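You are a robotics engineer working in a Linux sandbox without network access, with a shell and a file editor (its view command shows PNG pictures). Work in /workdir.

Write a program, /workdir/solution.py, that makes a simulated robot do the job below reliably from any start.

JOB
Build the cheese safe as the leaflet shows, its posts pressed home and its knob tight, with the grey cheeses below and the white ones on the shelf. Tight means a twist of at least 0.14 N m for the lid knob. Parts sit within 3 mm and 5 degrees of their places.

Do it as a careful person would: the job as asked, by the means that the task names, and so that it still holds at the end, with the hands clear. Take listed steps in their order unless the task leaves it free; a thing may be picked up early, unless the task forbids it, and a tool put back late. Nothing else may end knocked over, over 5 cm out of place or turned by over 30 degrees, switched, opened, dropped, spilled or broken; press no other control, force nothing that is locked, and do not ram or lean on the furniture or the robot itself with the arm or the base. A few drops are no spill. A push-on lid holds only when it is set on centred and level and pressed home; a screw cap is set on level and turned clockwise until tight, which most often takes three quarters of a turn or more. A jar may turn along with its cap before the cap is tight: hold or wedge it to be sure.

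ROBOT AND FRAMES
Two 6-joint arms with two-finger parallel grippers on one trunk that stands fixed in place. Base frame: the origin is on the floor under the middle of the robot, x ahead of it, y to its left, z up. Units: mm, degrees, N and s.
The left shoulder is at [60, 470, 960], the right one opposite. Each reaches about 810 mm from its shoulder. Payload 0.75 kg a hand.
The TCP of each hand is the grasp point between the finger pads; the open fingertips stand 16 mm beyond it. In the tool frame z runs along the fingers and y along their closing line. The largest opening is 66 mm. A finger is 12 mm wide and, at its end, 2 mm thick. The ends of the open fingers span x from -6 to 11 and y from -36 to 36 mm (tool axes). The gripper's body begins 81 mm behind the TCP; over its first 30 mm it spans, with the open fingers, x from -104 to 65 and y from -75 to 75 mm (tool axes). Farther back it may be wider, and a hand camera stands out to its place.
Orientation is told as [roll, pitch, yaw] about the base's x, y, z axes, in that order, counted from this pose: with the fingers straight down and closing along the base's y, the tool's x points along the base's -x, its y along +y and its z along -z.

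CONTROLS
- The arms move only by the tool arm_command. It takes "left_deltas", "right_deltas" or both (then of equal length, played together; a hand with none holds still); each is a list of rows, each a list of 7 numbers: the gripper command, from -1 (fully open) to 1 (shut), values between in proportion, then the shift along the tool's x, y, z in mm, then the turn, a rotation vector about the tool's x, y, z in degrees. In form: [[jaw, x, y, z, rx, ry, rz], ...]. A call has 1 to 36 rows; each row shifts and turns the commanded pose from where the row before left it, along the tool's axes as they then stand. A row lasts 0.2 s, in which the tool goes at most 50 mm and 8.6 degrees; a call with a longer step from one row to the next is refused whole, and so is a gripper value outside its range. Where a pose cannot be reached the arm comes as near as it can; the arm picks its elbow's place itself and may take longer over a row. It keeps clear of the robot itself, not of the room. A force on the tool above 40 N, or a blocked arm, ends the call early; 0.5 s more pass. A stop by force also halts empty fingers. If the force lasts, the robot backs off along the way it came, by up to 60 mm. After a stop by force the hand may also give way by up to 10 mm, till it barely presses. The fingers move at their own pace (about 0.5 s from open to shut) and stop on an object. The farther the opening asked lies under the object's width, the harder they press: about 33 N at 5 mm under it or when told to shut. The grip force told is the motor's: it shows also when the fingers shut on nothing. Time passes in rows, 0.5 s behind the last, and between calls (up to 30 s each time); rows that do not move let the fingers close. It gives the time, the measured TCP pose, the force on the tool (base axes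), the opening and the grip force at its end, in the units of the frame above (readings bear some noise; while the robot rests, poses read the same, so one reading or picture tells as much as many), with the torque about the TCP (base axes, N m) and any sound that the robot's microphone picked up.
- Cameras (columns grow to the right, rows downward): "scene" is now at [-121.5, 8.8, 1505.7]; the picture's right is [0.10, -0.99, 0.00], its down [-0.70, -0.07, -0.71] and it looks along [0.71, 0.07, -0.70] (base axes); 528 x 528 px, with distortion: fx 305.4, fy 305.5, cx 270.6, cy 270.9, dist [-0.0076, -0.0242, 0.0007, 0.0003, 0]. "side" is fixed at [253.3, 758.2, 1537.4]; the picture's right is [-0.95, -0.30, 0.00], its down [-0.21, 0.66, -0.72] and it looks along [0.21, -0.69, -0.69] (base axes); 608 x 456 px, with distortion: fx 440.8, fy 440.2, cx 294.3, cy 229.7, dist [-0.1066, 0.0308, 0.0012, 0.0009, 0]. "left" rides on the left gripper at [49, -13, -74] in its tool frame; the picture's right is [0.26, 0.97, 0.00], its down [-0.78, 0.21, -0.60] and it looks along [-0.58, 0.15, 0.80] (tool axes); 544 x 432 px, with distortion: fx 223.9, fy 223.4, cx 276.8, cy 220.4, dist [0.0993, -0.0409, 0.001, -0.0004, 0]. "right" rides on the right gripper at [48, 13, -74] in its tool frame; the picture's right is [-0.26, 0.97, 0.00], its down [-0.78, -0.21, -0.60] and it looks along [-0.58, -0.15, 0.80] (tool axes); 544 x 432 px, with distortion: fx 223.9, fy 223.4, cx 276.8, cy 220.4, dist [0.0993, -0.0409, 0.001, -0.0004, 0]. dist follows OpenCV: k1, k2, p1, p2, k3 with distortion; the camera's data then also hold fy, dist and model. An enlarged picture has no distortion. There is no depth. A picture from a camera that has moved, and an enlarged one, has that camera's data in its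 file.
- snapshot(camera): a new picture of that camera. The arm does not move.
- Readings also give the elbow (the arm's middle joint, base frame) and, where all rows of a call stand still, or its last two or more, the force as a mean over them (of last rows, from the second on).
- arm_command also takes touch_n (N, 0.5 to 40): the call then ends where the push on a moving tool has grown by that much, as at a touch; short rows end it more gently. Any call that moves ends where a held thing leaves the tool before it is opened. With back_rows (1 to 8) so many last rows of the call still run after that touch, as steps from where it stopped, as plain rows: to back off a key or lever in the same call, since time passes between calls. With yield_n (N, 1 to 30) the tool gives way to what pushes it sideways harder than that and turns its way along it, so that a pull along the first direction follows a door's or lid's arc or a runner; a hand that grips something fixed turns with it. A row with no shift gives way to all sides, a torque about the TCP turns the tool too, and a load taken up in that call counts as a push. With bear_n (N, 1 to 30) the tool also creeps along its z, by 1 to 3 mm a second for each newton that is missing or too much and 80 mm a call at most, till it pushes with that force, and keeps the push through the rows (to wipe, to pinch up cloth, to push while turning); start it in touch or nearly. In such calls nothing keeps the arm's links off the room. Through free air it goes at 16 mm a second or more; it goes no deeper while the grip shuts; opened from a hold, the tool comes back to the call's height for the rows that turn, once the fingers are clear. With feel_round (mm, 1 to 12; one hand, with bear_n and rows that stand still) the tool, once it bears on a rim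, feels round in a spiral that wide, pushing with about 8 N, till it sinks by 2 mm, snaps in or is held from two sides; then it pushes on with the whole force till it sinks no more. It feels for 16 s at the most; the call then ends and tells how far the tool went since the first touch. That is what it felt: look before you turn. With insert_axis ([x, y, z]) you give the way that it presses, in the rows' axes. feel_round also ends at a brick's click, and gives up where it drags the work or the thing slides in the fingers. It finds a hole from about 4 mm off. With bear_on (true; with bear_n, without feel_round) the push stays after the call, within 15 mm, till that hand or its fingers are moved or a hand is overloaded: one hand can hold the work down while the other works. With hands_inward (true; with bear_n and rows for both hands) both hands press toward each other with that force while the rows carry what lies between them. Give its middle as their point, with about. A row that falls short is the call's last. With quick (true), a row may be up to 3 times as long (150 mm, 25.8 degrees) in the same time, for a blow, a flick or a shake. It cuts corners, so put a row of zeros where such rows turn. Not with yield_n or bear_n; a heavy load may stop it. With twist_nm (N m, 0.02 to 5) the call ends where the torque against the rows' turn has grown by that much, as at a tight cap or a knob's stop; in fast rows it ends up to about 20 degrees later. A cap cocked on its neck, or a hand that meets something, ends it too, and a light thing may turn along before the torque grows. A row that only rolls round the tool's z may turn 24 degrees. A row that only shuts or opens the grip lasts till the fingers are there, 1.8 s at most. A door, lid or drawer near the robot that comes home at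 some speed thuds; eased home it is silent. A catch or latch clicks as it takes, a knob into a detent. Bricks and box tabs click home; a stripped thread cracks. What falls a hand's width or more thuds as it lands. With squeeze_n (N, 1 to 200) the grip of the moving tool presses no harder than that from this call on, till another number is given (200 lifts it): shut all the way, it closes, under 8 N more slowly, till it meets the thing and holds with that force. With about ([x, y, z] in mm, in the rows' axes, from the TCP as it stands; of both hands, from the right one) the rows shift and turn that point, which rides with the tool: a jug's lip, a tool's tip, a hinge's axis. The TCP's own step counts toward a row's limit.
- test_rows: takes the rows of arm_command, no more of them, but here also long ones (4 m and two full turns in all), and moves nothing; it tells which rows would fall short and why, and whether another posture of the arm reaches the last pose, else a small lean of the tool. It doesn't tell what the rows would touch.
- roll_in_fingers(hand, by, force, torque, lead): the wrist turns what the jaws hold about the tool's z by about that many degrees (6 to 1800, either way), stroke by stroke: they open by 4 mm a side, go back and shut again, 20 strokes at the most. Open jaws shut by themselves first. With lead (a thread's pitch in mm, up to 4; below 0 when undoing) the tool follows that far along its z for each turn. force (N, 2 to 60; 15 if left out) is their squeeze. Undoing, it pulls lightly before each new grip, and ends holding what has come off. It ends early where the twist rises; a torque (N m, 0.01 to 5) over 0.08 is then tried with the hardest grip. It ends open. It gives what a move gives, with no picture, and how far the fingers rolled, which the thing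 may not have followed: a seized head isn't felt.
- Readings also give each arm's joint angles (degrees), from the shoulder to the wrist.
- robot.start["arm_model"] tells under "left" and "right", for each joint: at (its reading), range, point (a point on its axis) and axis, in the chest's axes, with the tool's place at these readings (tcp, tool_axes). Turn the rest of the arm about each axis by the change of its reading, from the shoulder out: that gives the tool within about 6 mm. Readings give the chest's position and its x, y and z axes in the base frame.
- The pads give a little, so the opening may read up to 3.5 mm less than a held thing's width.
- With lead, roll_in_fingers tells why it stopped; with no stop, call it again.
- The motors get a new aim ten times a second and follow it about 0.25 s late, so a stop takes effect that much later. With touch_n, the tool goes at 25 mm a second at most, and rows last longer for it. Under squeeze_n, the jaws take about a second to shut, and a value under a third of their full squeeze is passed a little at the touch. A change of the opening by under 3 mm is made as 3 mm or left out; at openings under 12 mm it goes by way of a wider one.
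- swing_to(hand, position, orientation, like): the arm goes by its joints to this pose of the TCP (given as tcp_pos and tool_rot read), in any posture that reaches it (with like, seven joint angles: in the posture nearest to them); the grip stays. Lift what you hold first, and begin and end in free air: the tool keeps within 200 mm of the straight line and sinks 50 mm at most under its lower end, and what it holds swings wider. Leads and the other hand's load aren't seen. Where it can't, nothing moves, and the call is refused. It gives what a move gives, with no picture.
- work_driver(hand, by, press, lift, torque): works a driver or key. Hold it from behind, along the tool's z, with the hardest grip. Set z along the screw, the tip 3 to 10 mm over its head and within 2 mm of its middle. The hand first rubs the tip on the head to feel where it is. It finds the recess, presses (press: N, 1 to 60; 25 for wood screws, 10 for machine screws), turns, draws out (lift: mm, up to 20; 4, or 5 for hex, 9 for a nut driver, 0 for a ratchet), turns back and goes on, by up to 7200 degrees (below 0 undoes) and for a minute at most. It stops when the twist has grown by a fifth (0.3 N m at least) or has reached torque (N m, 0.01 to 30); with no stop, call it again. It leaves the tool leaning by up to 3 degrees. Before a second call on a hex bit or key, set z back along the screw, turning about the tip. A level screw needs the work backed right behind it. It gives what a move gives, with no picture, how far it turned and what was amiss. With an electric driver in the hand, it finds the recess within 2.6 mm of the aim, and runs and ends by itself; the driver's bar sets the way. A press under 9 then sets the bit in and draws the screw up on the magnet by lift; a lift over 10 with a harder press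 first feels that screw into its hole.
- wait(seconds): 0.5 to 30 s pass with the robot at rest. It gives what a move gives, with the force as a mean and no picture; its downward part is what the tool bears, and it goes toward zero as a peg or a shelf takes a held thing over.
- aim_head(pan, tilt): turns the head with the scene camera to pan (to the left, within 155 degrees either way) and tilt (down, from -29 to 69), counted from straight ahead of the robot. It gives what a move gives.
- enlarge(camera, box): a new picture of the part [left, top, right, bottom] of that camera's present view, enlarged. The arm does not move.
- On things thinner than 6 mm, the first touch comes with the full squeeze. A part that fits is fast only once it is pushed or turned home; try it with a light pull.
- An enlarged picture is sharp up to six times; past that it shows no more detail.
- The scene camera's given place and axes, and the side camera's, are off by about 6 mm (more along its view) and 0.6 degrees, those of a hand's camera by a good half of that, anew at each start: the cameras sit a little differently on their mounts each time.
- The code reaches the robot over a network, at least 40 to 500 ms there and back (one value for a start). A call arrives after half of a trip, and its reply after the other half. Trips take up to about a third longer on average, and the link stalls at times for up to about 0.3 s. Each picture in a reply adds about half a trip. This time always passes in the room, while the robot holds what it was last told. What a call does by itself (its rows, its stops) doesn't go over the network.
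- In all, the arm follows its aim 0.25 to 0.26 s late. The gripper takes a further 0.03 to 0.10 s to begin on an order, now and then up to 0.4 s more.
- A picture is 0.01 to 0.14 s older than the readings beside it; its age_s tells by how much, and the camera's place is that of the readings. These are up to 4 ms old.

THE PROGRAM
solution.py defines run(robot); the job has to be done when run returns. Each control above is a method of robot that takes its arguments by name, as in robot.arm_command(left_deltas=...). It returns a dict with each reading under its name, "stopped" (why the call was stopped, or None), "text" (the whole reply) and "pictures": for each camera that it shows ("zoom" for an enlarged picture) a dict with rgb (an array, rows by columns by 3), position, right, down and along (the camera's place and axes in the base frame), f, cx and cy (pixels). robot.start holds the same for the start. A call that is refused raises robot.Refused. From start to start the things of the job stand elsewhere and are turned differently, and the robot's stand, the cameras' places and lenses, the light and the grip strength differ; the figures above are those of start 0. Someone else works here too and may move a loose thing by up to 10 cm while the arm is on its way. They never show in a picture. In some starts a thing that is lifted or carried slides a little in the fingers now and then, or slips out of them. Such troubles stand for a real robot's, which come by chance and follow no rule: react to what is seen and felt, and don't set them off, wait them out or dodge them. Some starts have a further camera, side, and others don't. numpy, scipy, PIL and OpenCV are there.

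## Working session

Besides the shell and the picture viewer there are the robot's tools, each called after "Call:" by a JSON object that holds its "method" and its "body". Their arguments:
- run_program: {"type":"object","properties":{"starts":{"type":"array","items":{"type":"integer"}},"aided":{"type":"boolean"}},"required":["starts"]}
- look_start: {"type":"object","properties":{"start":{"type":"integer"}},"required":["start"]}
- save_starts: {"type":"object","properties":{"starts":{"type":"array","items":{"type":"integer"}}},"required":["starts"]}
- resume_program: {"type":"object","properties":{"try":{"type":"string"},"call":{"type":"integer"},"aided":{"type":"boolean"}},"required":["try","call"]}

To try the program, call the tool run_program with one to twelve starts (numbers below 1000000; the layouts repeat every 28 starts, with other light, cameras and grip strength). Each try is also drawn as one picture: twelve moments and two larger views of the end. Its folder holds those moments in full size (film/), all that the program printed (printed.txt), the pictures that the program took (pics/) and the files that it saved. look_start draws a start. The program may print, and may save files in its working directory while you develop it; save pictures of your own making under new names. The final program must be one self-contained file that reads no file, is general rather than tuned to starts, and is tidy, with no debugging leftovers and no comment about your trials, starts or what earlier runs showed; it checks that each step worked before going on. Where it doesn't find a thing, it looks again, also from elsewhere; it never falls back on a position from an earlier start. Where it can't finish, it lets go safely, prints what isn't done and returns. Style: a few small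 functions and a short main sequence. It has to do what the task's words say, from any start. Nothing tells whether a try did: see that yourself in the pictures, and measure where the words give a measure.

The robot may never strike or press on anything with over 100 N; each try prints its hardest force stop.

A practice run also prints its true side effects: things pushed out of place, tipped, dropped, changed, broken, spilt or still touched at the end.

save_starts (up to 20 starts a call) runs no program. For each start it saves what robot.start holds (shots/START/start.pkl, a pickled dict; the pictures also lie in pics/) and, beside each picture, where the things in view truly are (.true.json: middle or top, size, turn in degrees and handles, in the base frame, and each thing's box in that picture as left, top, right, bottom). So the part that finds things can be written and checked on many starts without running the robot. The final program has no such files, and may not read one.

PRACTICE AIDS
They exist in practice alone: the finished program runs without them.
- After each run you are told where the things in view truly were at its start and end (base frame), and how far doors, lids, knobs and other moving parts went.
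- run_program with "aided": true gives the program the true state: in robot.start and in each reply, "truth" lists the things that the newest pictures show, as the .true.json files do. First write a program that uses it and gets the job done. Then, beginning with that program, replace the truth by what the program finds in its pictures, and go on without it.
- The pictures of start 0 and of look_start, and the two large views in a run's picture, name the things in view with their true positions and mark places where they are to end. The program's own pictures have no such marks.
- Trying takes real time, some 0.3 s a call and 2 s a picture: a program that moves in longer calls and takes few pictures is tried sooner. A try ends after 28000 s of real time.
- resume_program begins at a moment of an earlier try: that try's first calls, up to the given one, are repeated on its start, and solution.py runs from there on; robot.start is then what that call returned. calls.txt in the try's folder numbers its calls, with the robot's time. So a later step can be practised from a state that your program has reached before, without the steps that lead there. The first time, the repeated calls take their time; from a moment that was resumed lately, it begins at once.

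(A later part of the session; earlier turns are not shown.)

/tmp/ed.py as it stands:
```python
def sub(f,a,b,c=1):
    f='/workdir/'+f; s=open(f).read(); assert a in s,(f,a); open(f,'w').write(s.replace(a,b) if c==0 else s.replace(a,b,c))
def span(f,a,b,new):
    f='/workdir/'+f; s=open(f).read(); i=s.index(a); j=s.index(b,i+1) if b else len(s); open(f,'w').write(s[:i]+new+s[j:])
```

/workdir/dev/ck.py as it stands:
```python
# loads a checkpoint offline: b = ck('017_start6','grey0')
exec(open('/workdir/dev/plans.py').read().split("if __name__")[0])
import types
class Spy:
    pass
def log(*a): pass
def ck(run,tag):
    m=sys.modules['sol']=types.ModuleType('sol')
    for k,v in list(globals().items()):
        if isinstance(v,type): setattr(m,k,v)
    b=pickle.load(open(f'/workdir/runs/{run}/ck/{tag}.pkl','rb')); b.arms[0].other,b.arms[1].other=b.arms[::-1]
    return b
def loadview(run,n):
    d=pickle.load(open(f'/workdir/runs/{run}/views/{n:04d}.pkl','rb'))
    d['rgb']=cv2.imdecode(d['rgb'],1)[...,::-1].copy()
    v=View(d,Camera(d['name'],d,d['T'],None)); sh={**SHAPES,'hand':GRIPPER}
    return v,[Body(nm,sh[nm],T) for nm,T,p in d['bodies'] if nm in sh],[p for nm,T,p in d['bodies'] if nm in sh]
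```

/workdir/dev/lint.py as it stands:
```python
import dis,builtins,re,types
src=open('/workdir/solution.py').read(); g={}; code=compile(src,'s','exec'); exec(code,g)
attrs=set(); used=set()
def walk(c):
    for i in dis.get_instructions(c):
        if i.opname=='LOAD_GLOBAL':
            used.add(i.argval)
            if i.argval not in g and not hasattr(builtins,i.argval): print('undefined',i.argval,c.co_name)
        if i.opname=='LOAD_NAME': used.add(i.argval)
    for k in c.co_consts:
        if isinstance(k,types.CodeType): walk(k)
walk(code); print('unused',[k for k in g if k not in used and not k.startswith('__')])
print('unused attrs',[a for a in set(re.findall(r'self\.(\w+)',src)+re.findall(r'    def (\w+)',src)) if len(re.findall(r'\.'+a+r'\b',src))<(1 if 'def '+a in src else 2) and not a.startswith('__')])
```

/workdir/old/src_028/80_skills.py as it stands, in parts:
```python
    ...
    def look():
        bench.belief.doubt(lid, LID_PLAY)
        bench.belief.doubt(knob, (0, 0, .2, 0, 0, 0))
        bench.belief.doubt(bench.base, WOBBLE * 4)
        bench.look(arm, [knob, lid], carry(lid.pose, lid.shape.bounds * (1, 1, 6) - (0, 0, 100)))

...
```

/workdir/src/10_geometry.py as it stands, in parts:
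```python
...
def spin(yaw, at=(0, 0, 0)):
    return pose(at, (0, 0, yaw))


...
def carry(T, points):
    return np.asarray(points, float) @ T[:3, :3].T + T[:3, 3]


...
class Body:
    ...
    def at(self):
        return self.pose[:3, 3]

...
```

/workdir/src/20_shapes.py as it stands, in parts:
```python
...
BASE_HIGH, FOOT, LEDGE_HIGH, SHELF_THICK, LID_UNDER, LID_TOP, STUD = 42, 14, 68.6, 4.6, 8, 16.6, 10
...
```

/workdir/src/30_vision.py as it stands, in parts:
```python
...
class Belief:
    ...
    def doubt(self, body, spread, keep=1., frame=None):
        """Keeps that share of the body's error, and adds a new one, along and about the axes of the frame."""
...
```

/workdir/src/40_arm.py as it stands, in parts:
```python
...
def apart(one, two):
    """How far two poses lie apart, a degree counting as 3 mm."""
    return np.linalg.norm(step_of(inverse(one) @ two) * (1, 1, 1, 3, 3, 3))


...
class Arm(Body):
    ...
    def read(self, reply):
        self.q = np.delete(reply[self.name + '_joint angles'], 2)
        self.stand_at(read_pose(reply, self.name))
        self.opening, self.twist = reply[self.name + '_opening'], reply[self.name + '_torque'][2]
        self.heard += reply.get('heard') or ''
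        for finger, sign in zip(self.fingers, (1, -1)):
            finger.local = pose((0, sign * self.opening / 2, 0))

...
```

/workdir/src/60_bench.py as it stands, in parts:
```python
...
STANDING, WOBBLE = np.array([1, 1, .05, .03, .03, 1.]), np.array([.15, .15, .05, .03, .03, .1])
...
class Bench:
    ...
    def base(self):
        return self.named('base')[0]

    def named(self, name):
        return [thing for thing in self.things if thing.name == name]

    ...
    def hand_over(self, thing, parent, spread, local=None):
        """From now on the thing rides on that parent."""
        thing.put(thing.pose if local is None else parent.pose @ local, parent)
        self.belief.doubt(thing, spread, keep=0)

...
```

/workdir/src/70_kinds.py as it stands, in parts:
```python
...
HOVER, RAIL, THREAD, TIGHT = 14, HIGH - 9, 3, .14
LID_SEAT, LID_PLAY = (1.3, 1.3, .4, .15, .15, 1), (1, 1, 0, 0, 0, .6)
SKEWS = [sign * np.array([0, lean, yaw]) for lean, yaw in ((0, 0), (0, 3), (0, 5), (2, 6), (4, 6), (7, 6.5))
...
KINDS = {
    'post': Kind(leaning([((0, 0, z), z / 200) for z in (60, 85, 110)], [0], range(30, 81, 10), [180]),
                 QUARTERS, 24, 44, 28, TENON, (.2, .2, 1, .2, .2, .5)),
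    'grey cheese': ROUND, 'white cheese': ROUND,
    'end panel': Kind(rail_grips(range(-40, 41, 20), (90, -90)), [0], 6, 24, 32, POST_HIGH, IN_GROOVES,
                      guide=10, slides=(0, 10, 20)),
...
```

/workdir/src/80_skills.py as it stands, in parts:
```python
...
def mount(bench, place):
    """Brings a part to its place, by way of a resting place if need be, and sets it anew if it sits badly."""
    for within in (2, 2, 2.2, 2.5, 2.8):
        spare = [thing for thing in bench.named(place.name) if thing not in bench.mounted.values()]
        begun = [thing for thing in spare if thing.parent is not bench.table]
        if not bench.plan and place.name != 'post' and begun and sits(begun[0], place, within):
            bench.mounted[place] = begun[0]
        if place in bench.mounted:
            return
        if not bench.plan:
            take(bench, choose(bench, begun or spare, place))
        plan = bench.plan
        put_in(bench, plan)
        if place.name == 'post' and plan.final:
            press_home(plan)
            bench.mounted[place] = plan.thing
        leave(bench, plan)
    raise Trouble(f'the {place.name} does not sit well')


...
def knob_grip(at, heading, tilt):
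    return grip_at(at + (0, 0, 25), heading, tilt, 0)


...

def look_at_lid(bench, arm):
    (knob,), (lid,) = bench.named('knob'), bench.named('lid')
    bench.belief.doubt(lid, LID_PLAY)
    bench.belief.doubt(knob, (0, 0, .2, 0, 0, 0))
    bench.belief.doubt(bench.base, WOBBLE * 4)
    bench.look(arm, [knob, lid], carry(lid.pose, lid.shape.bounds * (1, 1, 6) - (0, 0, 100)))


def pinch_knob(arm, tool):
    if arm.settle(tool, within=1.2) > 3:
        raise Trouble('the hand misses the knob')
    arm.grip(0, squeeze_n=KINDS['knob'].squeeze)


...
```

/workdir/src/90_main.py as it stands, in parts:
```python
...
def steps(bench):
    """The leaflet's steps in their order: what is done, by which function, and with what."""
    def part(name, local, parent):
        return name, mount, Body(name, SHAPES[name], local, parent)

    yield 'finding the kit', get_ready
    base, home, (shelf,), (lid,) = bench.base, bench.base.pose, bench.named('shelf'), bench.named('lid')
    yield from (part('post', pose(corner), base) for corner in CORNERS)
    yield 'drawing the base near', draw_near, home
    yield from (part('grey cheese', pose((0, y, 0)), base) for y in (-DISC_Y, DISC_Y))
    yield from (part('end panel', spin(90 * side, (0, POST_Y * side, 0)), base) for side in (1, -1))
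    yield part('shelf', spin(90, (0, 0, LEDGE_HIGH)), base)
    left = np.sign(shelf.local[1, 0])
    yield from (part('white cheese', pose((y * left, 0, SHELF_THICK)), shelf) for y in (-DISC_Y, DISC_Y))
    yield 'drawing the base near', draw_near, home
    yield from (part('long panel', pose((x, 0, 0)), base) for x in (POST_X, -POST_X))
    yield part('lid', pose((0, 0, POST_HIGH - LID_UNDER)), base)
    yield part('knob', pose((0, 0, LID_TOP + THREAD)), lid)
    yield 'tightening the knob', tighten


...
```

```bash
cd /workdir && cat src/30_vision.py && cat dev/exp.py && cat mk.sh && ls runs | tail -8
```

```text
# ---------------------------------------------------------------- fitting shapes to pictures

BINS = 12


def picture_pose(picture):
    left, _, right = np.linalg.svd(np.c_[picture['right'], picture['down'], picture['along']])
    return pose(picture['position'], left @ right)


class Camera(Body):
    def __init__(self, name, picture, local, parent):
        super().__init__(name, None, local, parent)
        self.f, self.axis = picture['f'], np.array([picture['cx'], picture['cy']])
        self.size = np.array(picture['rgb'].shape[1::-1])

    def project(self, points):
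        """The points' pixels, and the points in the camera's frame."""
        p = carry(inverse(self.pose), points)
        return self.axis + self.f * p[:, :2] / np.maximum(p[:, 2:], 1e-3), p

    def shoot(self, robot, points, most):
        """A picture without distortion, enlarged up to most times on the points."""
        pixels = np.clip(self.project(points)[0], 0, self.size) if points is not None else np.outer((0, 1), self.size)
        half = self.size / 2 * np.clip((1.1 * np.ptp(pixels, axis=0) / self.size).max(), 1 / most, 1)
        middle = np.clip((pixels.min(0) + pixels.max(0)) / 2, half, self.size - half)
        return robot.enlarge(camera=self.name, box=np.r_[middle - half, middle + half].tolist())['pictures']['zoom']


class View(Camera):
    """A picture without distortion, and the edges in it."""

    def __init__(self, picture, camera):
        super().__init__(camera.name, picture, np.eye(4), camera)
        self.rgb = picture['rgb']
        smooth = cv2.GaussianBlur(self.rgb.astype(np.float32), (0, 0), 1.1)
        self.gx, self.gy = (cv2.Sobel(smooth, -1, *d, scale=1 / 8) for d in ((1, 0), (0, 1)))
        self.faint = max(1.2, 2.5 * np.percentile(np.linalg.norm(self.gx, axis=2), 45))
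        self.distances, self.maps = None, {}

    def may_show(self, body):
        pixels, p = self.project(carry(body.pose, body.shape.bounds))
        return p[:, 2].max() > 0 and (pixels.max(0) > 0).all() and (pixels.min(0) < self.size).all()

    def flow(self, points):
        """How each point's pixel moves with the point."""
        p = self.project(points)[1]
        lens = np.zeros((len(p), 2, 3))
        lens[:, 0, 0] = lens[:, 1, 1] = 1
        lens[:, :, 2] = -p[:, :2] / p[:, 2:]
        return self.f / p[:, 2, None, None] * lens @ self.pose[:3, :3].T

    def edge_distances(self):
        """For each edge direction, how many quarter pixels each pixel lies from such an edge."""
        xx, xy, yy = ((a * b).sum(2) for a, b in ((self.gx, self.gx), (self.gx, self.gy), (self.gy, self.gy)))
        angle, power = np.arctan2(2 * xy, xx - yy) / 2, np.sqrt(xx + yy)
        gx, gy = (np.int16(40 * power * way(angle)) for way in (np.cos, np.sin))
        edge = cv2.Canny(gx, gy, 40 * self.faint, 70 * self.faint, L2gradient=True) > 0
        bare = (np.uint8(~edge | (np.abs(wrap(angle * BINS / np.pi - k, BINS)) >= 1)) for k in range(BINS))
        return [cv2.convertScaleAbs(cv2.distanceTransform(mask, cv2.DIST_L2, 3), alpha=4) for mask in bare]

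    def nearness(self, reach, normals, at):
        """How much nearer than usual these pixels lie to edges with these normals."""
        if reach not in self.maps:
            self.distances = self.distances or self.edge_distances()
            curve, size = np.float32(100 * np.exp(-(np.arange(256) / 4 / reach) ** 2 / 2)), (8 * reach + 9,) * 2
            self.maps[reach] = np.pad([np.int8(np.rint(curve[d] - .8 * cv2.blur(curve[d], size))) for d in self.distances],
                                      ((0, 0), (1, 1), (1, 1)))
        bins = np.round(np.arctan2(normals[:, 1:], normals[:, :1]) * BINS / np.pi).astype(int) % BINS
        return self.maps[reach][(bins, *self.cells(at))] / np.float32(100)

    def cells(self, at):
        """The rows and columns of these pixels in a map with a margin of one."""
        return tuple(np.clip(at[:, k] + 1.5, 0, self.size[k] + 1).astype(np.int32) for k in (1, 0))

    def tints(self, colour, taken):
        """How well each pixel that is not taken lies within these ranges of L, a and b, and its lightness."""
        lab = cv2.cvtColor(cv2.blur(self.rgb / np.float32(255), (3, 3)), cv2.COLOR_RGB2Lab)
        miss = sum(((lab[..., k] - np.clip(lab[..., k], *colour[k])) / width) ** 2 for k, width in enumerate((8, 2.5, 4)))
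        return np.pad(cv2.blur(np.exp(-miss / 2), (3, 3)) * ~taken, 1), np.pad(lab[..., 0], 1)

    def crossings(self, pixels, normals, reach):
        """The offsets and strengths of the edges that lie along each pixel's normal."""
        along = np.c_[-normals[:, 1], normals[:, 0]]
        offsets = np.arange(-reach - 1, reach + 2)
        across = aside = 0
        for side in (-2, 0, 2):
            at = np.float32((pixels + side * along)[:, None] + offsets[:, None] * normals[:, None])
            gx, gy = (cv2.remap(g, at, None, cv2.INTER_LINEAR) for g in (self.gx, self.gy))
            across = across + (gx * normals[:, 0, None, None] + gy * normals[:, 1, None, None]) / 3
            aside = aside + np.abs(gx * along[:, 0, None, None] + gy * along[:, 1, None, None]) / 3
        across, aside = np.linalg.norm(across, axis=2), np.linalg.norm(aside, axis=2)
        a, b, c = across[:, :-2], across[:, 1:-1], across[:, 2:]
        clear = (b - 2 * aside[:, 1:-1]) / self.faint
        strength = np.where((b > a) & (b >= c), np.clip(clear, 0, 5) / 5, 0)
        return offsets[1:-1] + np.clip((a - c) / np.minimum(2 * (a + c - 2 * b), -1e-6), -1, 1), strength


def hidden(eye, points, bodies):
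    out = np.zeros(len(points), bool)
    for body in bodies:
        back = inverse(body.pose)
        own_eye, own = carry(back, eye), carry(back, points)
        for block in body.shape.blocks:
            out |= block.hides(own_eye, own)
    return out


class Marks:
    """The points on a body's lines that a view should show."""

    def __init__(self, view, body, bodies, gap=7, most=220):
        self.view, self.body = view, body
        own, ways = body.shape.lines(carry(inverse(body.pose), view.at))
        pixels, p = view.project(carry(body.pose, own))
        keep = np.nonzero((p[:, 2] > 15) & ((pixels > 6) & (pixels < view.size - 7)).all(1))[0]
        keep = keep[np.sort(np.unique(pixels[keep] // gap @ [1, 1000], return_index=True)[1])]
        keep = keep[np.linspace(0, len(keep) - 1, min(len(keep), 3 * most)).astype(int)]
        keep = keep[~hidden(view.at, carry(body.pose, own[keep]), [b for b in bodies if b is not body and view.may_show(b)])]
        keep = keep[np.linspace(0, len(keep) - 1, min(len(keep), most)).astype(int)]
        self.own, self.ways = own[keep], ways[keep]

    def linear(self, free):
        """Pixels, edge normals, and the pixels' rates with the free bodies' shifts and turns."""
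        points = carry(self.body.pose, self.own)
        flow = self.view.flow(points)
        way = unit(np.einsum('nij,nj->ni', flow, self.ways @ self.body.pose[:3, :3].T))
        rates = np.zeros((len(points), 2, 6 * len(free)))
        for k, body in enumerate(free):
            sign = (body in self.body.line()) - (body in self.view.line())
            if sign:
                axes = body.pose[:3, :3]
                turns = np.cross(axes.T, (points - body.at)[:, None]).transpose(0, 2, 1)
                rates[:, :, 6 * k:6 * k + 6] = sign * np.concatenate([flow @ axes, flow @ np.radians(turns)], 2)
        return self.view.project(points)[0], np.c_[-way[:, 1], way[:, 0]], rates


class Belief:
    """The joint uncertainty of all poses: what a picture tells of some bodies corrects the others too."""

    def __init__(self):
        self.bodies, self.cover = [], np.zeros((0, 0))

    def rows(self, body):
        if body not in self.bodies:
            self.bodies.append(body)
            self.cover = np.pad(self.cover, (0, 6))
        return 6 * self.bodies.index(body) + np.arange(6)

    def doubt(self, body, spread, keep=1., frame=None):
        """Keeps that share of the body's error, and adds a new one, along and about the axes of the frame."""
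        rows, T = self.rows(body), np.eye(4) if frame is None else inverse(body.pose) @ frame
        root = np.kron(np.eye(2), T[:3, :3])
        root[:3, 3:] = np.radians(np.cross(T[:3, 3], T[:3, :3].T).T)
        self.cover[rows] *= keep
        self.cover[:, rows] *= keep
        self.cover[np.ix_(rows, rows)] += (root * np.square(spread)) @ root.T

    def rates(self, bodies):
        out = np.zeros((6 * len(bodies), len(self.cover)))
        for k, body in enumerate(bodies):
            out[6 * k:6 * k + 6, self.rows(body)] = body.rates()
        return out

    def learn(self, fit):
        fit.undo()
        gain = np.linalg.solve(fit.prior, self.rates(fit.free) @ self.cover).T
        for body, step in zip(self.bodies, (gain @ fit.shift).reshape(-1, 6)):
            body.nudge(step)
        self.cover = self.cover - gain @ (fit.prior - fit.cover) @ gain.T
        self.cover = (self.cover + self.cover.T) / 2


class Fit:
    """Moves bodies, as far as the belief allows, till the seen ones' lines lie on the views' edges."""

    def __init__(self, views, seen, bodies, belief):
        self.views, self.seen, self.bodies = views, seen, bodies
        self.mark()
        moving = {body for m in self.marks for body in set(m.body.line()) ^ set(m.view.line())}
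        self.free = [body for body in belief.bodies if body in moving]
        self.start = [body.local for body in self.free]
        rates = belief.rates(self.free)
        self.prior = rates @ belief.cover @ rates.T + 1e-5 * np.eye(len(rates))
        self.cover, self.shift, self.met = self.prior, np.zeros(len(self.prior)), {}
        self.random = np.random.default_rng(0)

    def mark(self):
        marks = [Marks(view, body, self.bodies) for view in self.views for body in self.seen if view.may_show(body)]
        self.marks = [m for m in marks if len(m.own) > 3]

    def move_to(self, shift):
        self.shift = shift
        for body, start, step in zip(self.free, self.start, shift.reshape(-1, 6)):
            body.local = start @ pose(step[:3], step[3:])

    def search(self, tries=2000):
        """Finds the rough poses: a cloud of guesses along the six least known ways is drawn together."""
        if not self.marks:
            return self
        linear = [[part[::1 + len(m.own) // 70] for part in m.linear(self.free)] for m in self.marks]
        root = np.linalg.cholesky(self.prior)
        flow = np.concatenate([rates for *_, rates in linear]) @ root
        power, ways = np.linalg.eigh(np.einsum('nij,nik->jk', flow, flow) / len(flow))
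        power, ways = power[-6:], root @ ways[:, -6:]
        cloud = self.random.normal(size=(tries, 6)) * self.random.uniform(.5, 1.5, (tries, 1))
        cloud[0] = 0
        for k, reach in enumerate([r for r in (12, 8, 5) if r < np.sqrt(power.sum()) / 2] + [3, 3, 2, 2]):
            score = -(cloud ** 2).sum(1) / 6
            for m, (pixels, normals, rates) in zip(self.marks, linear):
                at = np.float32(rates @ ways) @ np.float32(cloud.T) + np.float32(pixels[:, :, None])
                score += m.view.nearness(reach, normals, at).sum(0)
            best = cloud[np.argsort(-score)[:tries // 60]]
            jitter = self.random.uniform(.3, 1.5, (tries, 1)) / np.sqrt(power / (.6 * reach) ** 2 + 2 + k)
            cloud = best[self.random.integers(len(best), size=tries)] + jitter * self.random.normal(size=cloud.shape)
            cloud[:len(best)] = best
        self.move_to(ways @ best[0])
        self.mark()
        return self

    def polish(self, reaches=(5, 3, 2, 1.3)):
        """Settles the poses on the edges, and notes how well each body's lines are met."""
        weight = np.linalg.inv(self.prior)
        for reach in reaches if self.marks else ():
            found, span = [], int(2.5 * reach) + 2
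            for m in self.marks:
                pixels, normals, rates = m.linear(self.free)
                found.append((np.einsum('ni,nij->nj', normals, rates), *m.view.crossings(pixels, normals, span)))
            rates, offsets, strength = (np.vstack(part) for part in zip(*found))
            step = np.zeros(len(weight))
            for _ in range(6):
                miss = offsets - (rates @ step)[:, None]
                likely = strength * np.exp(-(miss / reach) ** 2 / 2)
                share = likely / (.08 + likely.sum(1, keepdims=True))
                firm = rates.T @ (rates * share.sum(1)[:, None]) / 4 + weight
                step += np.linalg.solve(firm, rates.T @ (share * miss).sum(1) / 4 - weight @ (self.shift + step))
            self.cover = np.linalg.inv(firm)
            self.move_to(self.shift + step)
            hits = np.split(likely.max(1) > .12, np.cumsum([len(m.own) for m in self.marks])[:-1])
            self.met = dict(zip(self.marks, hits))
        return self

    def count(self, body=None, view=None):
        """How many marks of a body or a view there are, and what share of them lies on an edge."""
        hits = [h for m, h in self.met.items() if body in (None, m.body) and view in (None, m.view)]
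        total = sum(map(len, hits))
        return total, sum(h.sum() for h in hits) / max(total, 1)

    def shows(self, body, least):
        """Whether that share of the body's lines is met, and some of those along each of its axes."""
        count, share = self.count(body)
        if count < 8 or share < least:
            return False
        hits, axes = np.hstack([(h, np.abs(m.ways).argmax(1)) for m, h in self.met.items() if m.body is body])
        return all(hits[axes == k].mean() > .15 for k in range(3) if (axes == k).sum() > max(20, count / 8))

    def undo(self):
        for body, start in zip(self.free, self.start):
            body.local = start

RESUME, STOP = None, 99
def run(robot):
    bench = begin(robot, RESUME and '/workdir/runs/%s/ck/%s.pkl' % RESUME)
    try:
        for k, (what, step, *details) in enumerate(steps(bench)):
            if RESUME and k <= RESUME[1]: continue
            log('STEP', k, what)
            try:
                persist(bench, step, *details)
            except Trouble as trouble:
                print(f'Not done: {what} ({trouble})'[:90]); log('GAVE UP', what)
                break
            report(bench); save(bench, k)
            if k == STOP: break
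        clear_hands(bench); bench.panorama(); truth(*NAMES.values()); log('END', len(TROUBLES), 'troubles')
    except Exception as e:
        log('CRASH', traceback.format_exc()); print(repr(e)[:80])
#!/bin/bash
# mk.sh [appendix files]: builds solution.py
cd /workdir; cat src/*.py "$@" > solution.py; python3 -c "exec(open('solution.py').read())"
034_start174
034_start177
034_start180
034_start183
034_start186
034_start188
034_start190
034_start194
```

```bash
cd /workdir && python3 dev/fin2.py && cat dev/ed.py && cat dev/fin.py | head -40 && ls runs/034_start186 && cat runs/034_start186/calls.txt | wc -l
```

```text
168 shelf (-1.1,0.1) grey (0.6,-1.0) (0.1,0.9) white (-1.9,0.0) (-1.3,0.2) lid (1.8,-1.1)
171 shelf (-0.3,0.2) grey (0.0,0.3) (1.3,-0.4) white (-0.4,1.0) (-0.7,1.5) lid (2.4,-1.5) 2.8!
174 shelf (-0.7,1.1) grey (-0.5,-0.5) (0.4,1.0) white (0.4,1.0) (-0.9,1.4) lid (-0.2,-0.9)
177 shelf (-1.7,-0.5) grey (0.9,-0.9) (-0.2,-0.4) white (-1.1,-0.1) (-0.6,0.7) lid (-0.1,-2.1)
180 shelf (-0.4,-0.3) grey (0.2,0.1) (0.2,0.2) white (1.1,-1.0) (-1.0,-0.7) lid (0.6,-0.4)
183 shelf (-1.7,-1.2) grey (0.1,0.4) (-0.8,0.6) white (-2.3,-1.1) 2.5! (-1.2,-1.3) lid (0.2,-1.6)
186 shelf (-1.0,0.3) grey (-0.5,0.3) (0.5,0.3) white (-1.6,3.3) 3.6! (-2.5,0.3) 2.5! lid (-0.0,0.3)
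188 shelf (-0.7,1.3) grey (0.3,-0.2) (-1.3,-1.2) white (0.6,1.7) (-0.9,1.8) lid (2.0,-1.1) 2.2!
190 shelf (-0.4,-0.9) grey (0.9,1.0) (-0.1,-0.4) white (1.9,-0.1) (0.3,-1.1) lid (0.4,0.3)
194 shelf (-1.9,-0.2) grey (-0.5,-0.5) (0.7,-0.7) white (-0.5,-1.5) (-1.6,-1.2) lid (1.1,-0.8)
def sub(f,a,b,c=1):
    f='/workdir/'+f; s=open(f).read(); assert a in s,(f,a); open(f,'w').write(s.replace(a,b) if c==0 else s.replace(a,b,c))
def span(f,a,b,new):
    f='/workdir/'+f; s=open(f).read(); i=s.index(a); j=s.index(b,i+1) if b else len(s); open(f,'w').write(s[:i]+new+s[j:])
import re,sys,glob,numpy as np
def rot(a): a=np.radians(a); return np.array([[np.cos(a),-np.sin(a)],[np.sin(a),np.cos(a)]])
for f in sorted(glob.glob(f'/workdir/runs/{sys.argv[1]}*/log.txt')):
    L=[l for l in open(f) if ' TRUTH ' in l]
    if not L: continue
    T=eval(L[-1].split('TRUTH',1)[1])
    b=[t for t in T if t[0]=='base']
    if not b: print(f,'no base'); continue
    b=b[0]; ps=np.array([t[1:3] for t in T if t[0]=='post'])
    c=(np.array(b[1:3])+ps.sum(0))/(1+len(ps)) if len(ps)==4 else np.array(b[1:3])
    yaw=b[5]+90
    if len(ps)==4:
        loc=(ps-c)@rot(yaw); nom=np.sign(loc)*(65,95)
        yaw+=np.degrees((nom[:,0]*loc[:,1]-nom[:,1]*loc[:,0]).sum()/(nom**2).sum())
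    out=[]
    for t in T:
        if t[0] in('grey cheese','white cheese','shelf','lid'):
            p=(np.array(t[1:3])-c)@rot(yaw)
            if 'cheese' in t[0]: p[1]-=45*np.sign(p[1])
            out.append('%s(%.1f,%.1f)%s'%(t[0][0],*p,'!' if np.hypot(*p)>2.2 else '')+('y%.0f'%((t[5]-yaw+45)%90-45) if t[0] in('shelf','lid') else ''))
    print(f.split('/')[-2][9:],' '.join(out))
calls.txt
film
film.png
pics
printed.txt
solution.py
1765
```

```bash
cd /workdir && python3 - <<'E'
exec(open('dev/ed.py').read())
S='src/80_skills.py'
span(S,'def look_at_lid(bench, arm):','def pinch_knob',
'''def look_at_lid(bench, arm):
    """Finds the knob and the lid anew; returns the lid's way back to the middle of its play, or none if that is misread."""
    (knob,), (seat,) = bench.named('knob'), [place for place in bench.mounted if place.name == 'lid']
    lid = bench.mounted[seat]
    bench.hand_over(lid, seat.parent, LID_SEAT, seat.local)
    bench.belief.doubt(knob, (0, 0, .2, 0, 0, 0))
    bench.belief.doubt(bench.base, WOBBLE * 4)
    bench.look(arm, [knob, lid], carry(lid.pose, lid.shape.bounds * (1, 1, 6) - (0, 0, 100)))
    aside = (seat.at - lid.at) * (1, 1, 0)
    return aside * (np.linalg.norm(aside) < LID_ROOM)


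''')
sub(S,'''    (knob,), (lid,) = bench.named('knob'), bench.named('lid')
    for _ in range(3):
        look_at_lid(bench, arm)
        aside = (bench.base.at - lid.at) * (1, 1, 0)
        if np.linalg.norm(aside) < 1.6:''','''    knob, = bench.named('knob')
    for _ in range(3):
        aside = look_at_lid(bench, arm)
        if np.linalg.norm(aside) < 1.6:''')
sub(S,'''        look_at_lid(bench, arm)
        pinch_knob(arm, knob_grip(knob.at, first, tilt))
        heading, middle = first, np.r_[bench.base.at[:2], knob.at[2]]
''','''        aside = look_at_lid(bench, arm)
        pinch_knob(arm, knob_grip(knob.at, first, tilt))
        heading, middle = first, knob.at + aside / 2
''')
sub(S,'for within in (2, 2, 2.2, 2.5, 2.8):','for within in np.array([2, 2, 2.2, 2.5, 2.8]) - .3 * KINDS[place.name].loose:')
sub('src/70_kinds.py','LID_SEAT, LID_PLAY = (1.3, 1.3, .4, .15, .15, 1), (1, 1, 0, 0, 0, .6)','LID_SEAT, LID_PLAY, LID_ROOM = (1.3, 1.3, .4, .15, .15, 1), (1, 1, 0, 0, 0, .6), 3.3\nSHELF_BIAS = .6  # seen from the near side, the shelf seems that much farther away than it is')
sub('src/90_main.py',"spin(90, (0, 0, LEDGE_HIGH))","spin(90, (SHELF_BIAS, 0, LEDGE_HIGH))")
E
grep -n "def spin" -A4 src/10_geometry.py; grep -n "class Body" -A45 src/10_geometry.py src/20_shapes.py | head -70; diff -r src old/src_034; ./mk.sh dev/debug.py dev/exp.py && python3 dev/lint.py; cat dev/sim.py | head -60
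```

```text
15:def spin(yaw, at=(0, 0, 0)):
16-    return pose(at, (0, 0, yaw))
17-
18-
19-def inverse(T):
src/10_geometry.py:169:class Body:
src/10_geometry.py-170-    """A thing or a frame whose pose counts from its parent's."""
src/10_geometry.py-171-
src/10_geometry.py-172-    def __init__(self, name, shape=None, local=np.eye(4), parent=None):
src/10_geometry.py-173-        self.name, self.shape, self.local, self.parent = name, shape, local, parent
src/10_geometry.py-174-
src/10_geometry.py-175-    @property
src/10_geometry.py-176-    def pose(self):
src/10_geometry.py-177-        return self.local if self.parent is None else self.parent.pose @ self.local
src/10_geometry.py-178-
src/10_geometry.py-179-    @property
src/10_geometry.py-180-    def at(self):
src/10_geometry.py-181-        return self.pose[:3, 3]
src/10_geometry.py-182-
src/10_geometry.py-183-    @property
src/10_geometry.py-184-    def centre(self):
src/10_geometry.py-185-        return carry(self.pose, self.shape.middle)
src/10_geometry.py-186-
src/10_geometry.py-187-    def line(self):
src/10_geometry.py-188-        """The body and all that it rides on."""
src/10_geometry.py-189-        return [self] + (self.parent.line() if self.parent else [])
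src/10_geometry.py-190-
src/10_geometry.py-191-    def put(self, T, parent):
src/10_geometry.py-192-        self.local, self.parent = inverse(parent.pose) @ T, parent
src/10_geometry.py-193-
src/10_geometry.py-194-    def rates(self):
src/10_geometry.py-195-        """Its shift and turn, in its own axes, for a step in each of its six unknowns."""
src/10_geometry.py-196-        return np.eye(6)
src/10_geometry.py-197-
src/10_geometry.py-198-    def nudge(self, step):
src/10_geometry.py-199-        self.local = self.local @ pose(step[:3], step[3:])
src/10_geometry.py-200-
diff -r src/70_kinds.py old/src_034/70_kinds.py
4,5c4
< LID_SEAT, LID_PLAY, LID_ROOM = (1.3, 1.3, .4, .15, .15, 1), (1, 1, 0, 0, 0, .6), 3.3
< SHELF_BIAS = .6  # seen from the near side, the shelf seems that much farther away than it is
---
> LID_SEAT, LID_PLAY = (1.3, 1.3, .4, .15, .15, 1), (1, 1, 0, 0, 0, .6)
diff -r src/80_skills.py old/src_034/80_skills.py
176c176
<     for within in np.array([2, 2, 2.2, 2.5, 2.8]) - .3 * KINDS[place.name].loose:
---
>     for within in (2, 2, 2.2, 2.5, 2.8):
364,367c364,365
<     """Finds the knob and the lid anew; returns the lid's way back to the middle of its play, or none if that is misread."""
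<     (knob,), (seat,) = bench.named('knob'), [place for place in bench.mounted if place.name == 'lid']
<     lid = bench.mounted[seat]
<     bench.hand_over(lid, seat.parent, LID_SEAT, seat.local)
---
>     (knob,), (lid,) = bench.named('knob'), bench.named('lid')
>     bench.belief.doubt(lid, LID_PLAY)
371,372d368
<     aside = (seat.at - lid.at) * (1, 1, 0)
<     return aside * (np.linalg.norm(aside) < LID_ROOM)
383c379
<     knob, = bench.named('knob')
---
>     (knob,), (lid,) = bench.named('knob'), bench.named('lid')
385c381,382
<         aside = look_at_lid(bench, arm)
---
>         look_at_lid(bench, arm)
>         aside = (bench.base.at - lid.at) * (1, 1, 0)
402c399
<         aside = look_at_lid(bench, arm)
---
>         look_at_lid(bench, arm)
404c401
<         heading, middle = first, knob.at + aside / 2
---
>         heading, middle = first, np.r_[bench.base.at[:2], knob.at[2]]
diff -r src/90_main.py old/src_034/90_main.py
27c27
<     yield part('shelf', spin(90, (SHELF_BIAS, 0, LEDGE_HIGH)), base)
---
>     yield part('shelf', spin(90, (0, 0, LEDGE_HIGH)), base)
unused ['run', 'LOG']
unused attrs ['clear', 'call', 'wrapper', 'part', 'worth']
# kinematic dry run of the whole job: python3 dev/sim.py layouts...
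exec(open('/workdir/dev/ck.py').read())
import traceback
STAT={}
def note(k,v): STAT[k]=min(STAT.get(k,1e9),v)
def drive(commands,**how):
    for arm,goals in commands.items():
        room=B.room(arm.load,arm.other.parts)
        for T in goals:
            note('spare',arm.chain.spare(T)); arm.stand_at(T); arm.command=T
            note('lim',min((arm.q-LIMITS[:,0]).min(),(LIMITS[:,1]-arm.q).min()))
            if TRAVEL[0]:
                note('hand',room.clearance(arm.chain,arm.q,max(arm.jaw,arm.opening)))
                if arm.load: note('load',min(room.gap(carry(arm.load.pose,p)) for p in arm.load.shape.skins()))
        arm.heard+='snap'
        if arm.jaw>0: arm.opening=arm.jaw
        elif not arm.load: arm.opening=WIDTH[0]
        arm.twist=.3 if STAT.get('n',0)>30 else 0; STAT['n']=STAT.get('n',0)+1
TRAVEL=[0];WIDTH=[0]
Arm.lag=lambda s,q,w:0*q
Arm.swing=lambda s,*a,**k:None
Bench.look=lambda *a,**k:None
Bench.match=lambda s,v,seen,*a,**k:seen
Bench.view=lambda *a,**k:None
_t=Bench.travel
def travel(s,*a):
    TRAVEL[0]=1
    try: _t(s,*a)
    finally: TRAVEL[0]=0
Bench.travel=travel
_g=grasp
def grasp(b,p):
    WIDTH[0]=p.kind.width-1; OUT.append('%s%s%s/%.0f'%(p.arm.name[0],'' if p.final else '>',('g%.0f'%p.grip[1,3] if 'panel' in p.thing.name else ''),p.cost)); PL.append(p); _g(b,p)
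def trouble_init(s,*a):
    Exception.__init__(s,*a); OUT.append('!'+a[0][-14:]+'@'+'<'.join(f.name for f in traceback.extract_stack()[-3:-6:-1]))
Trouble.__init__=trouble_init
_hp=handy_pose
def handy_pose(b,h):
    T=_hp(b,h); OUT.append('[%.0f,%.0f,%.0f]'%(*(T-h)[:2,3],yaw_of(T))); return T
def relocate(b,t,h): OUT.append("reloc")
_w=Bench.watch
def watch(s,arm,*a):
    _w(s,arm,*a)
    if s.watcher is None: OUT.append('nowatch')
Bench.watch=watch
def dry(st,first=1,last=99,jig=0):
    global B,OUT,PL
    B=fake(st); OUT=[];PL=[]; t=time.time(); r=np.random.default_rng(st)
    off=pose(r.normal(size=3)*jig*(1,1,.5))
    B.table.local=off@B.table.local
    for a in B.arms: a.command=a.hand.pose; a.twist=0
    for k,(what,step,*d) in enumerate(steps(B)):
        if k==0 or k>last: continue
        if k<first:
            if step is mount:
                th=[x for x in B.named(d[0].name) if x not in B.mounted.values()][0]; th.local,th.parent=d[0].local,d[0].parent; B.mounted[d[0]]=th; th.local=d[0].local
            else: B.base.put(handy_pose(B,d[0]),B.table)
            continue
        STAT.clear(); OUT.append('| %d'%k)
        try: persist(B,step,*d,tries=3)
```

```bash
cd /workdir && python3 - <<'E'
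exec(open('dev/ed.py').read())
S='src/80_skills.py'
sub(S,'''    lid = bench.mounted[seat]
    bench.hand_over(lid, seat.parent, LID_SEAT, seat.local)
''','''    lid = bench.mounted[seat]
    seated = min((seat.local @ spin(turn) for turn in KINDS['lid'].turns), key=lambda T: apart(T, lid.local))
    bench.hand_over(lid, seat.parent, LID_SEAT, seated)
''')
E
grep -n "def apart" -A5 src/10_geometry.py; ./mk.sh dev/debug.py dev/exp.py && python3 dev/lint.py; ./mk.sh; (time timeout 550 python3 dev/sim.py 1,18 3) 2>&1 | tail -12
```

```text
unused ['run', 'LOG']
unused attrs ['wrapper', 'worth', 'part', 'call', 'clear']
Traceback (most recent call last):
  File "/workdir/dev/sim.py", line 65, in <module>
    first,last,jig=map(int,sys.argv[1].split(','))
    ^^^^^^^^^^^^^^
ValueError: not enough values to unpack (expected 3, got 2)

real	0m0.453s
user	0m0.611s
sys	0m0.043s
```

```bash
cd /workdir && grep -n "apart *=\|def apart" -A5 src/*.py | head; (time timeout 550 python3 dev/sim.py 1,18,0 3 18) 2>&1 | tail -12
```

```text
src/40_arm.py:18:def apart(one, two):
src/40_arm.py-19-    """How far two poses lie apart, a degree counting as 3 mm."""
src/40_arm.py-20-    return np.linalg.norm(step_of(inverse(one) @ two) * (1, 1, 1, 3, 3, 3))
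src/40_arm.py-21-
src/40_arm.py-22-
src/40_arm.py-23-def between(one, two, count):
3 y0 40 [ 0. -0.  0.] | 1 l/1 | 2 r/2 | 3 l/1 | 4 r/1 | 5 [-38,10,12] l/2 r/2 | 6 l/2 | 7 l/6 | 8 lg6/2 | 9 rg-7/3 | 10 l/1 | 11 l/2 | 12 l/3 | 13 [-41,10,12] | 14 lg8/7 | 15 rg-7/7 spare=9 | 16 r/3 | 17 r/1 | 18 22s
18 y0 112 [-0. -0.  0.] | 1 l/1 | 2 l/2 | 3 l/1 | 4 l/1 | 5 [-40,-16,-2] l/2 r/3 | 6 l/1 | 7 l/2 | 8 lg6/1 | 9 rg-45/9 | 10 l/1 | 11 l/2 | 12 l/2 | 13 [-43,-18,-3] | 14 lg23/12 spare=9 | 15 rg-38/12 | 16 r/8 spare=6 | 17 r/4 | 18 27s

real	0m50.188s
user	0m50.315s
sys	0m0.046s
```

```bash
cd /workdir && ./mk.sh && mkdir -p old/src_035 && cp src/*.py old/src_035/ && cp solution.py old/solution_035.py && df -h /workdir | tail -1 && free -m | head -2
```

```text
/dev/vda        252G   22G   60G  27% /
               total        used        free      shared  buff/cache   available
Mem:            3984         477        3189          13         614        3507
```

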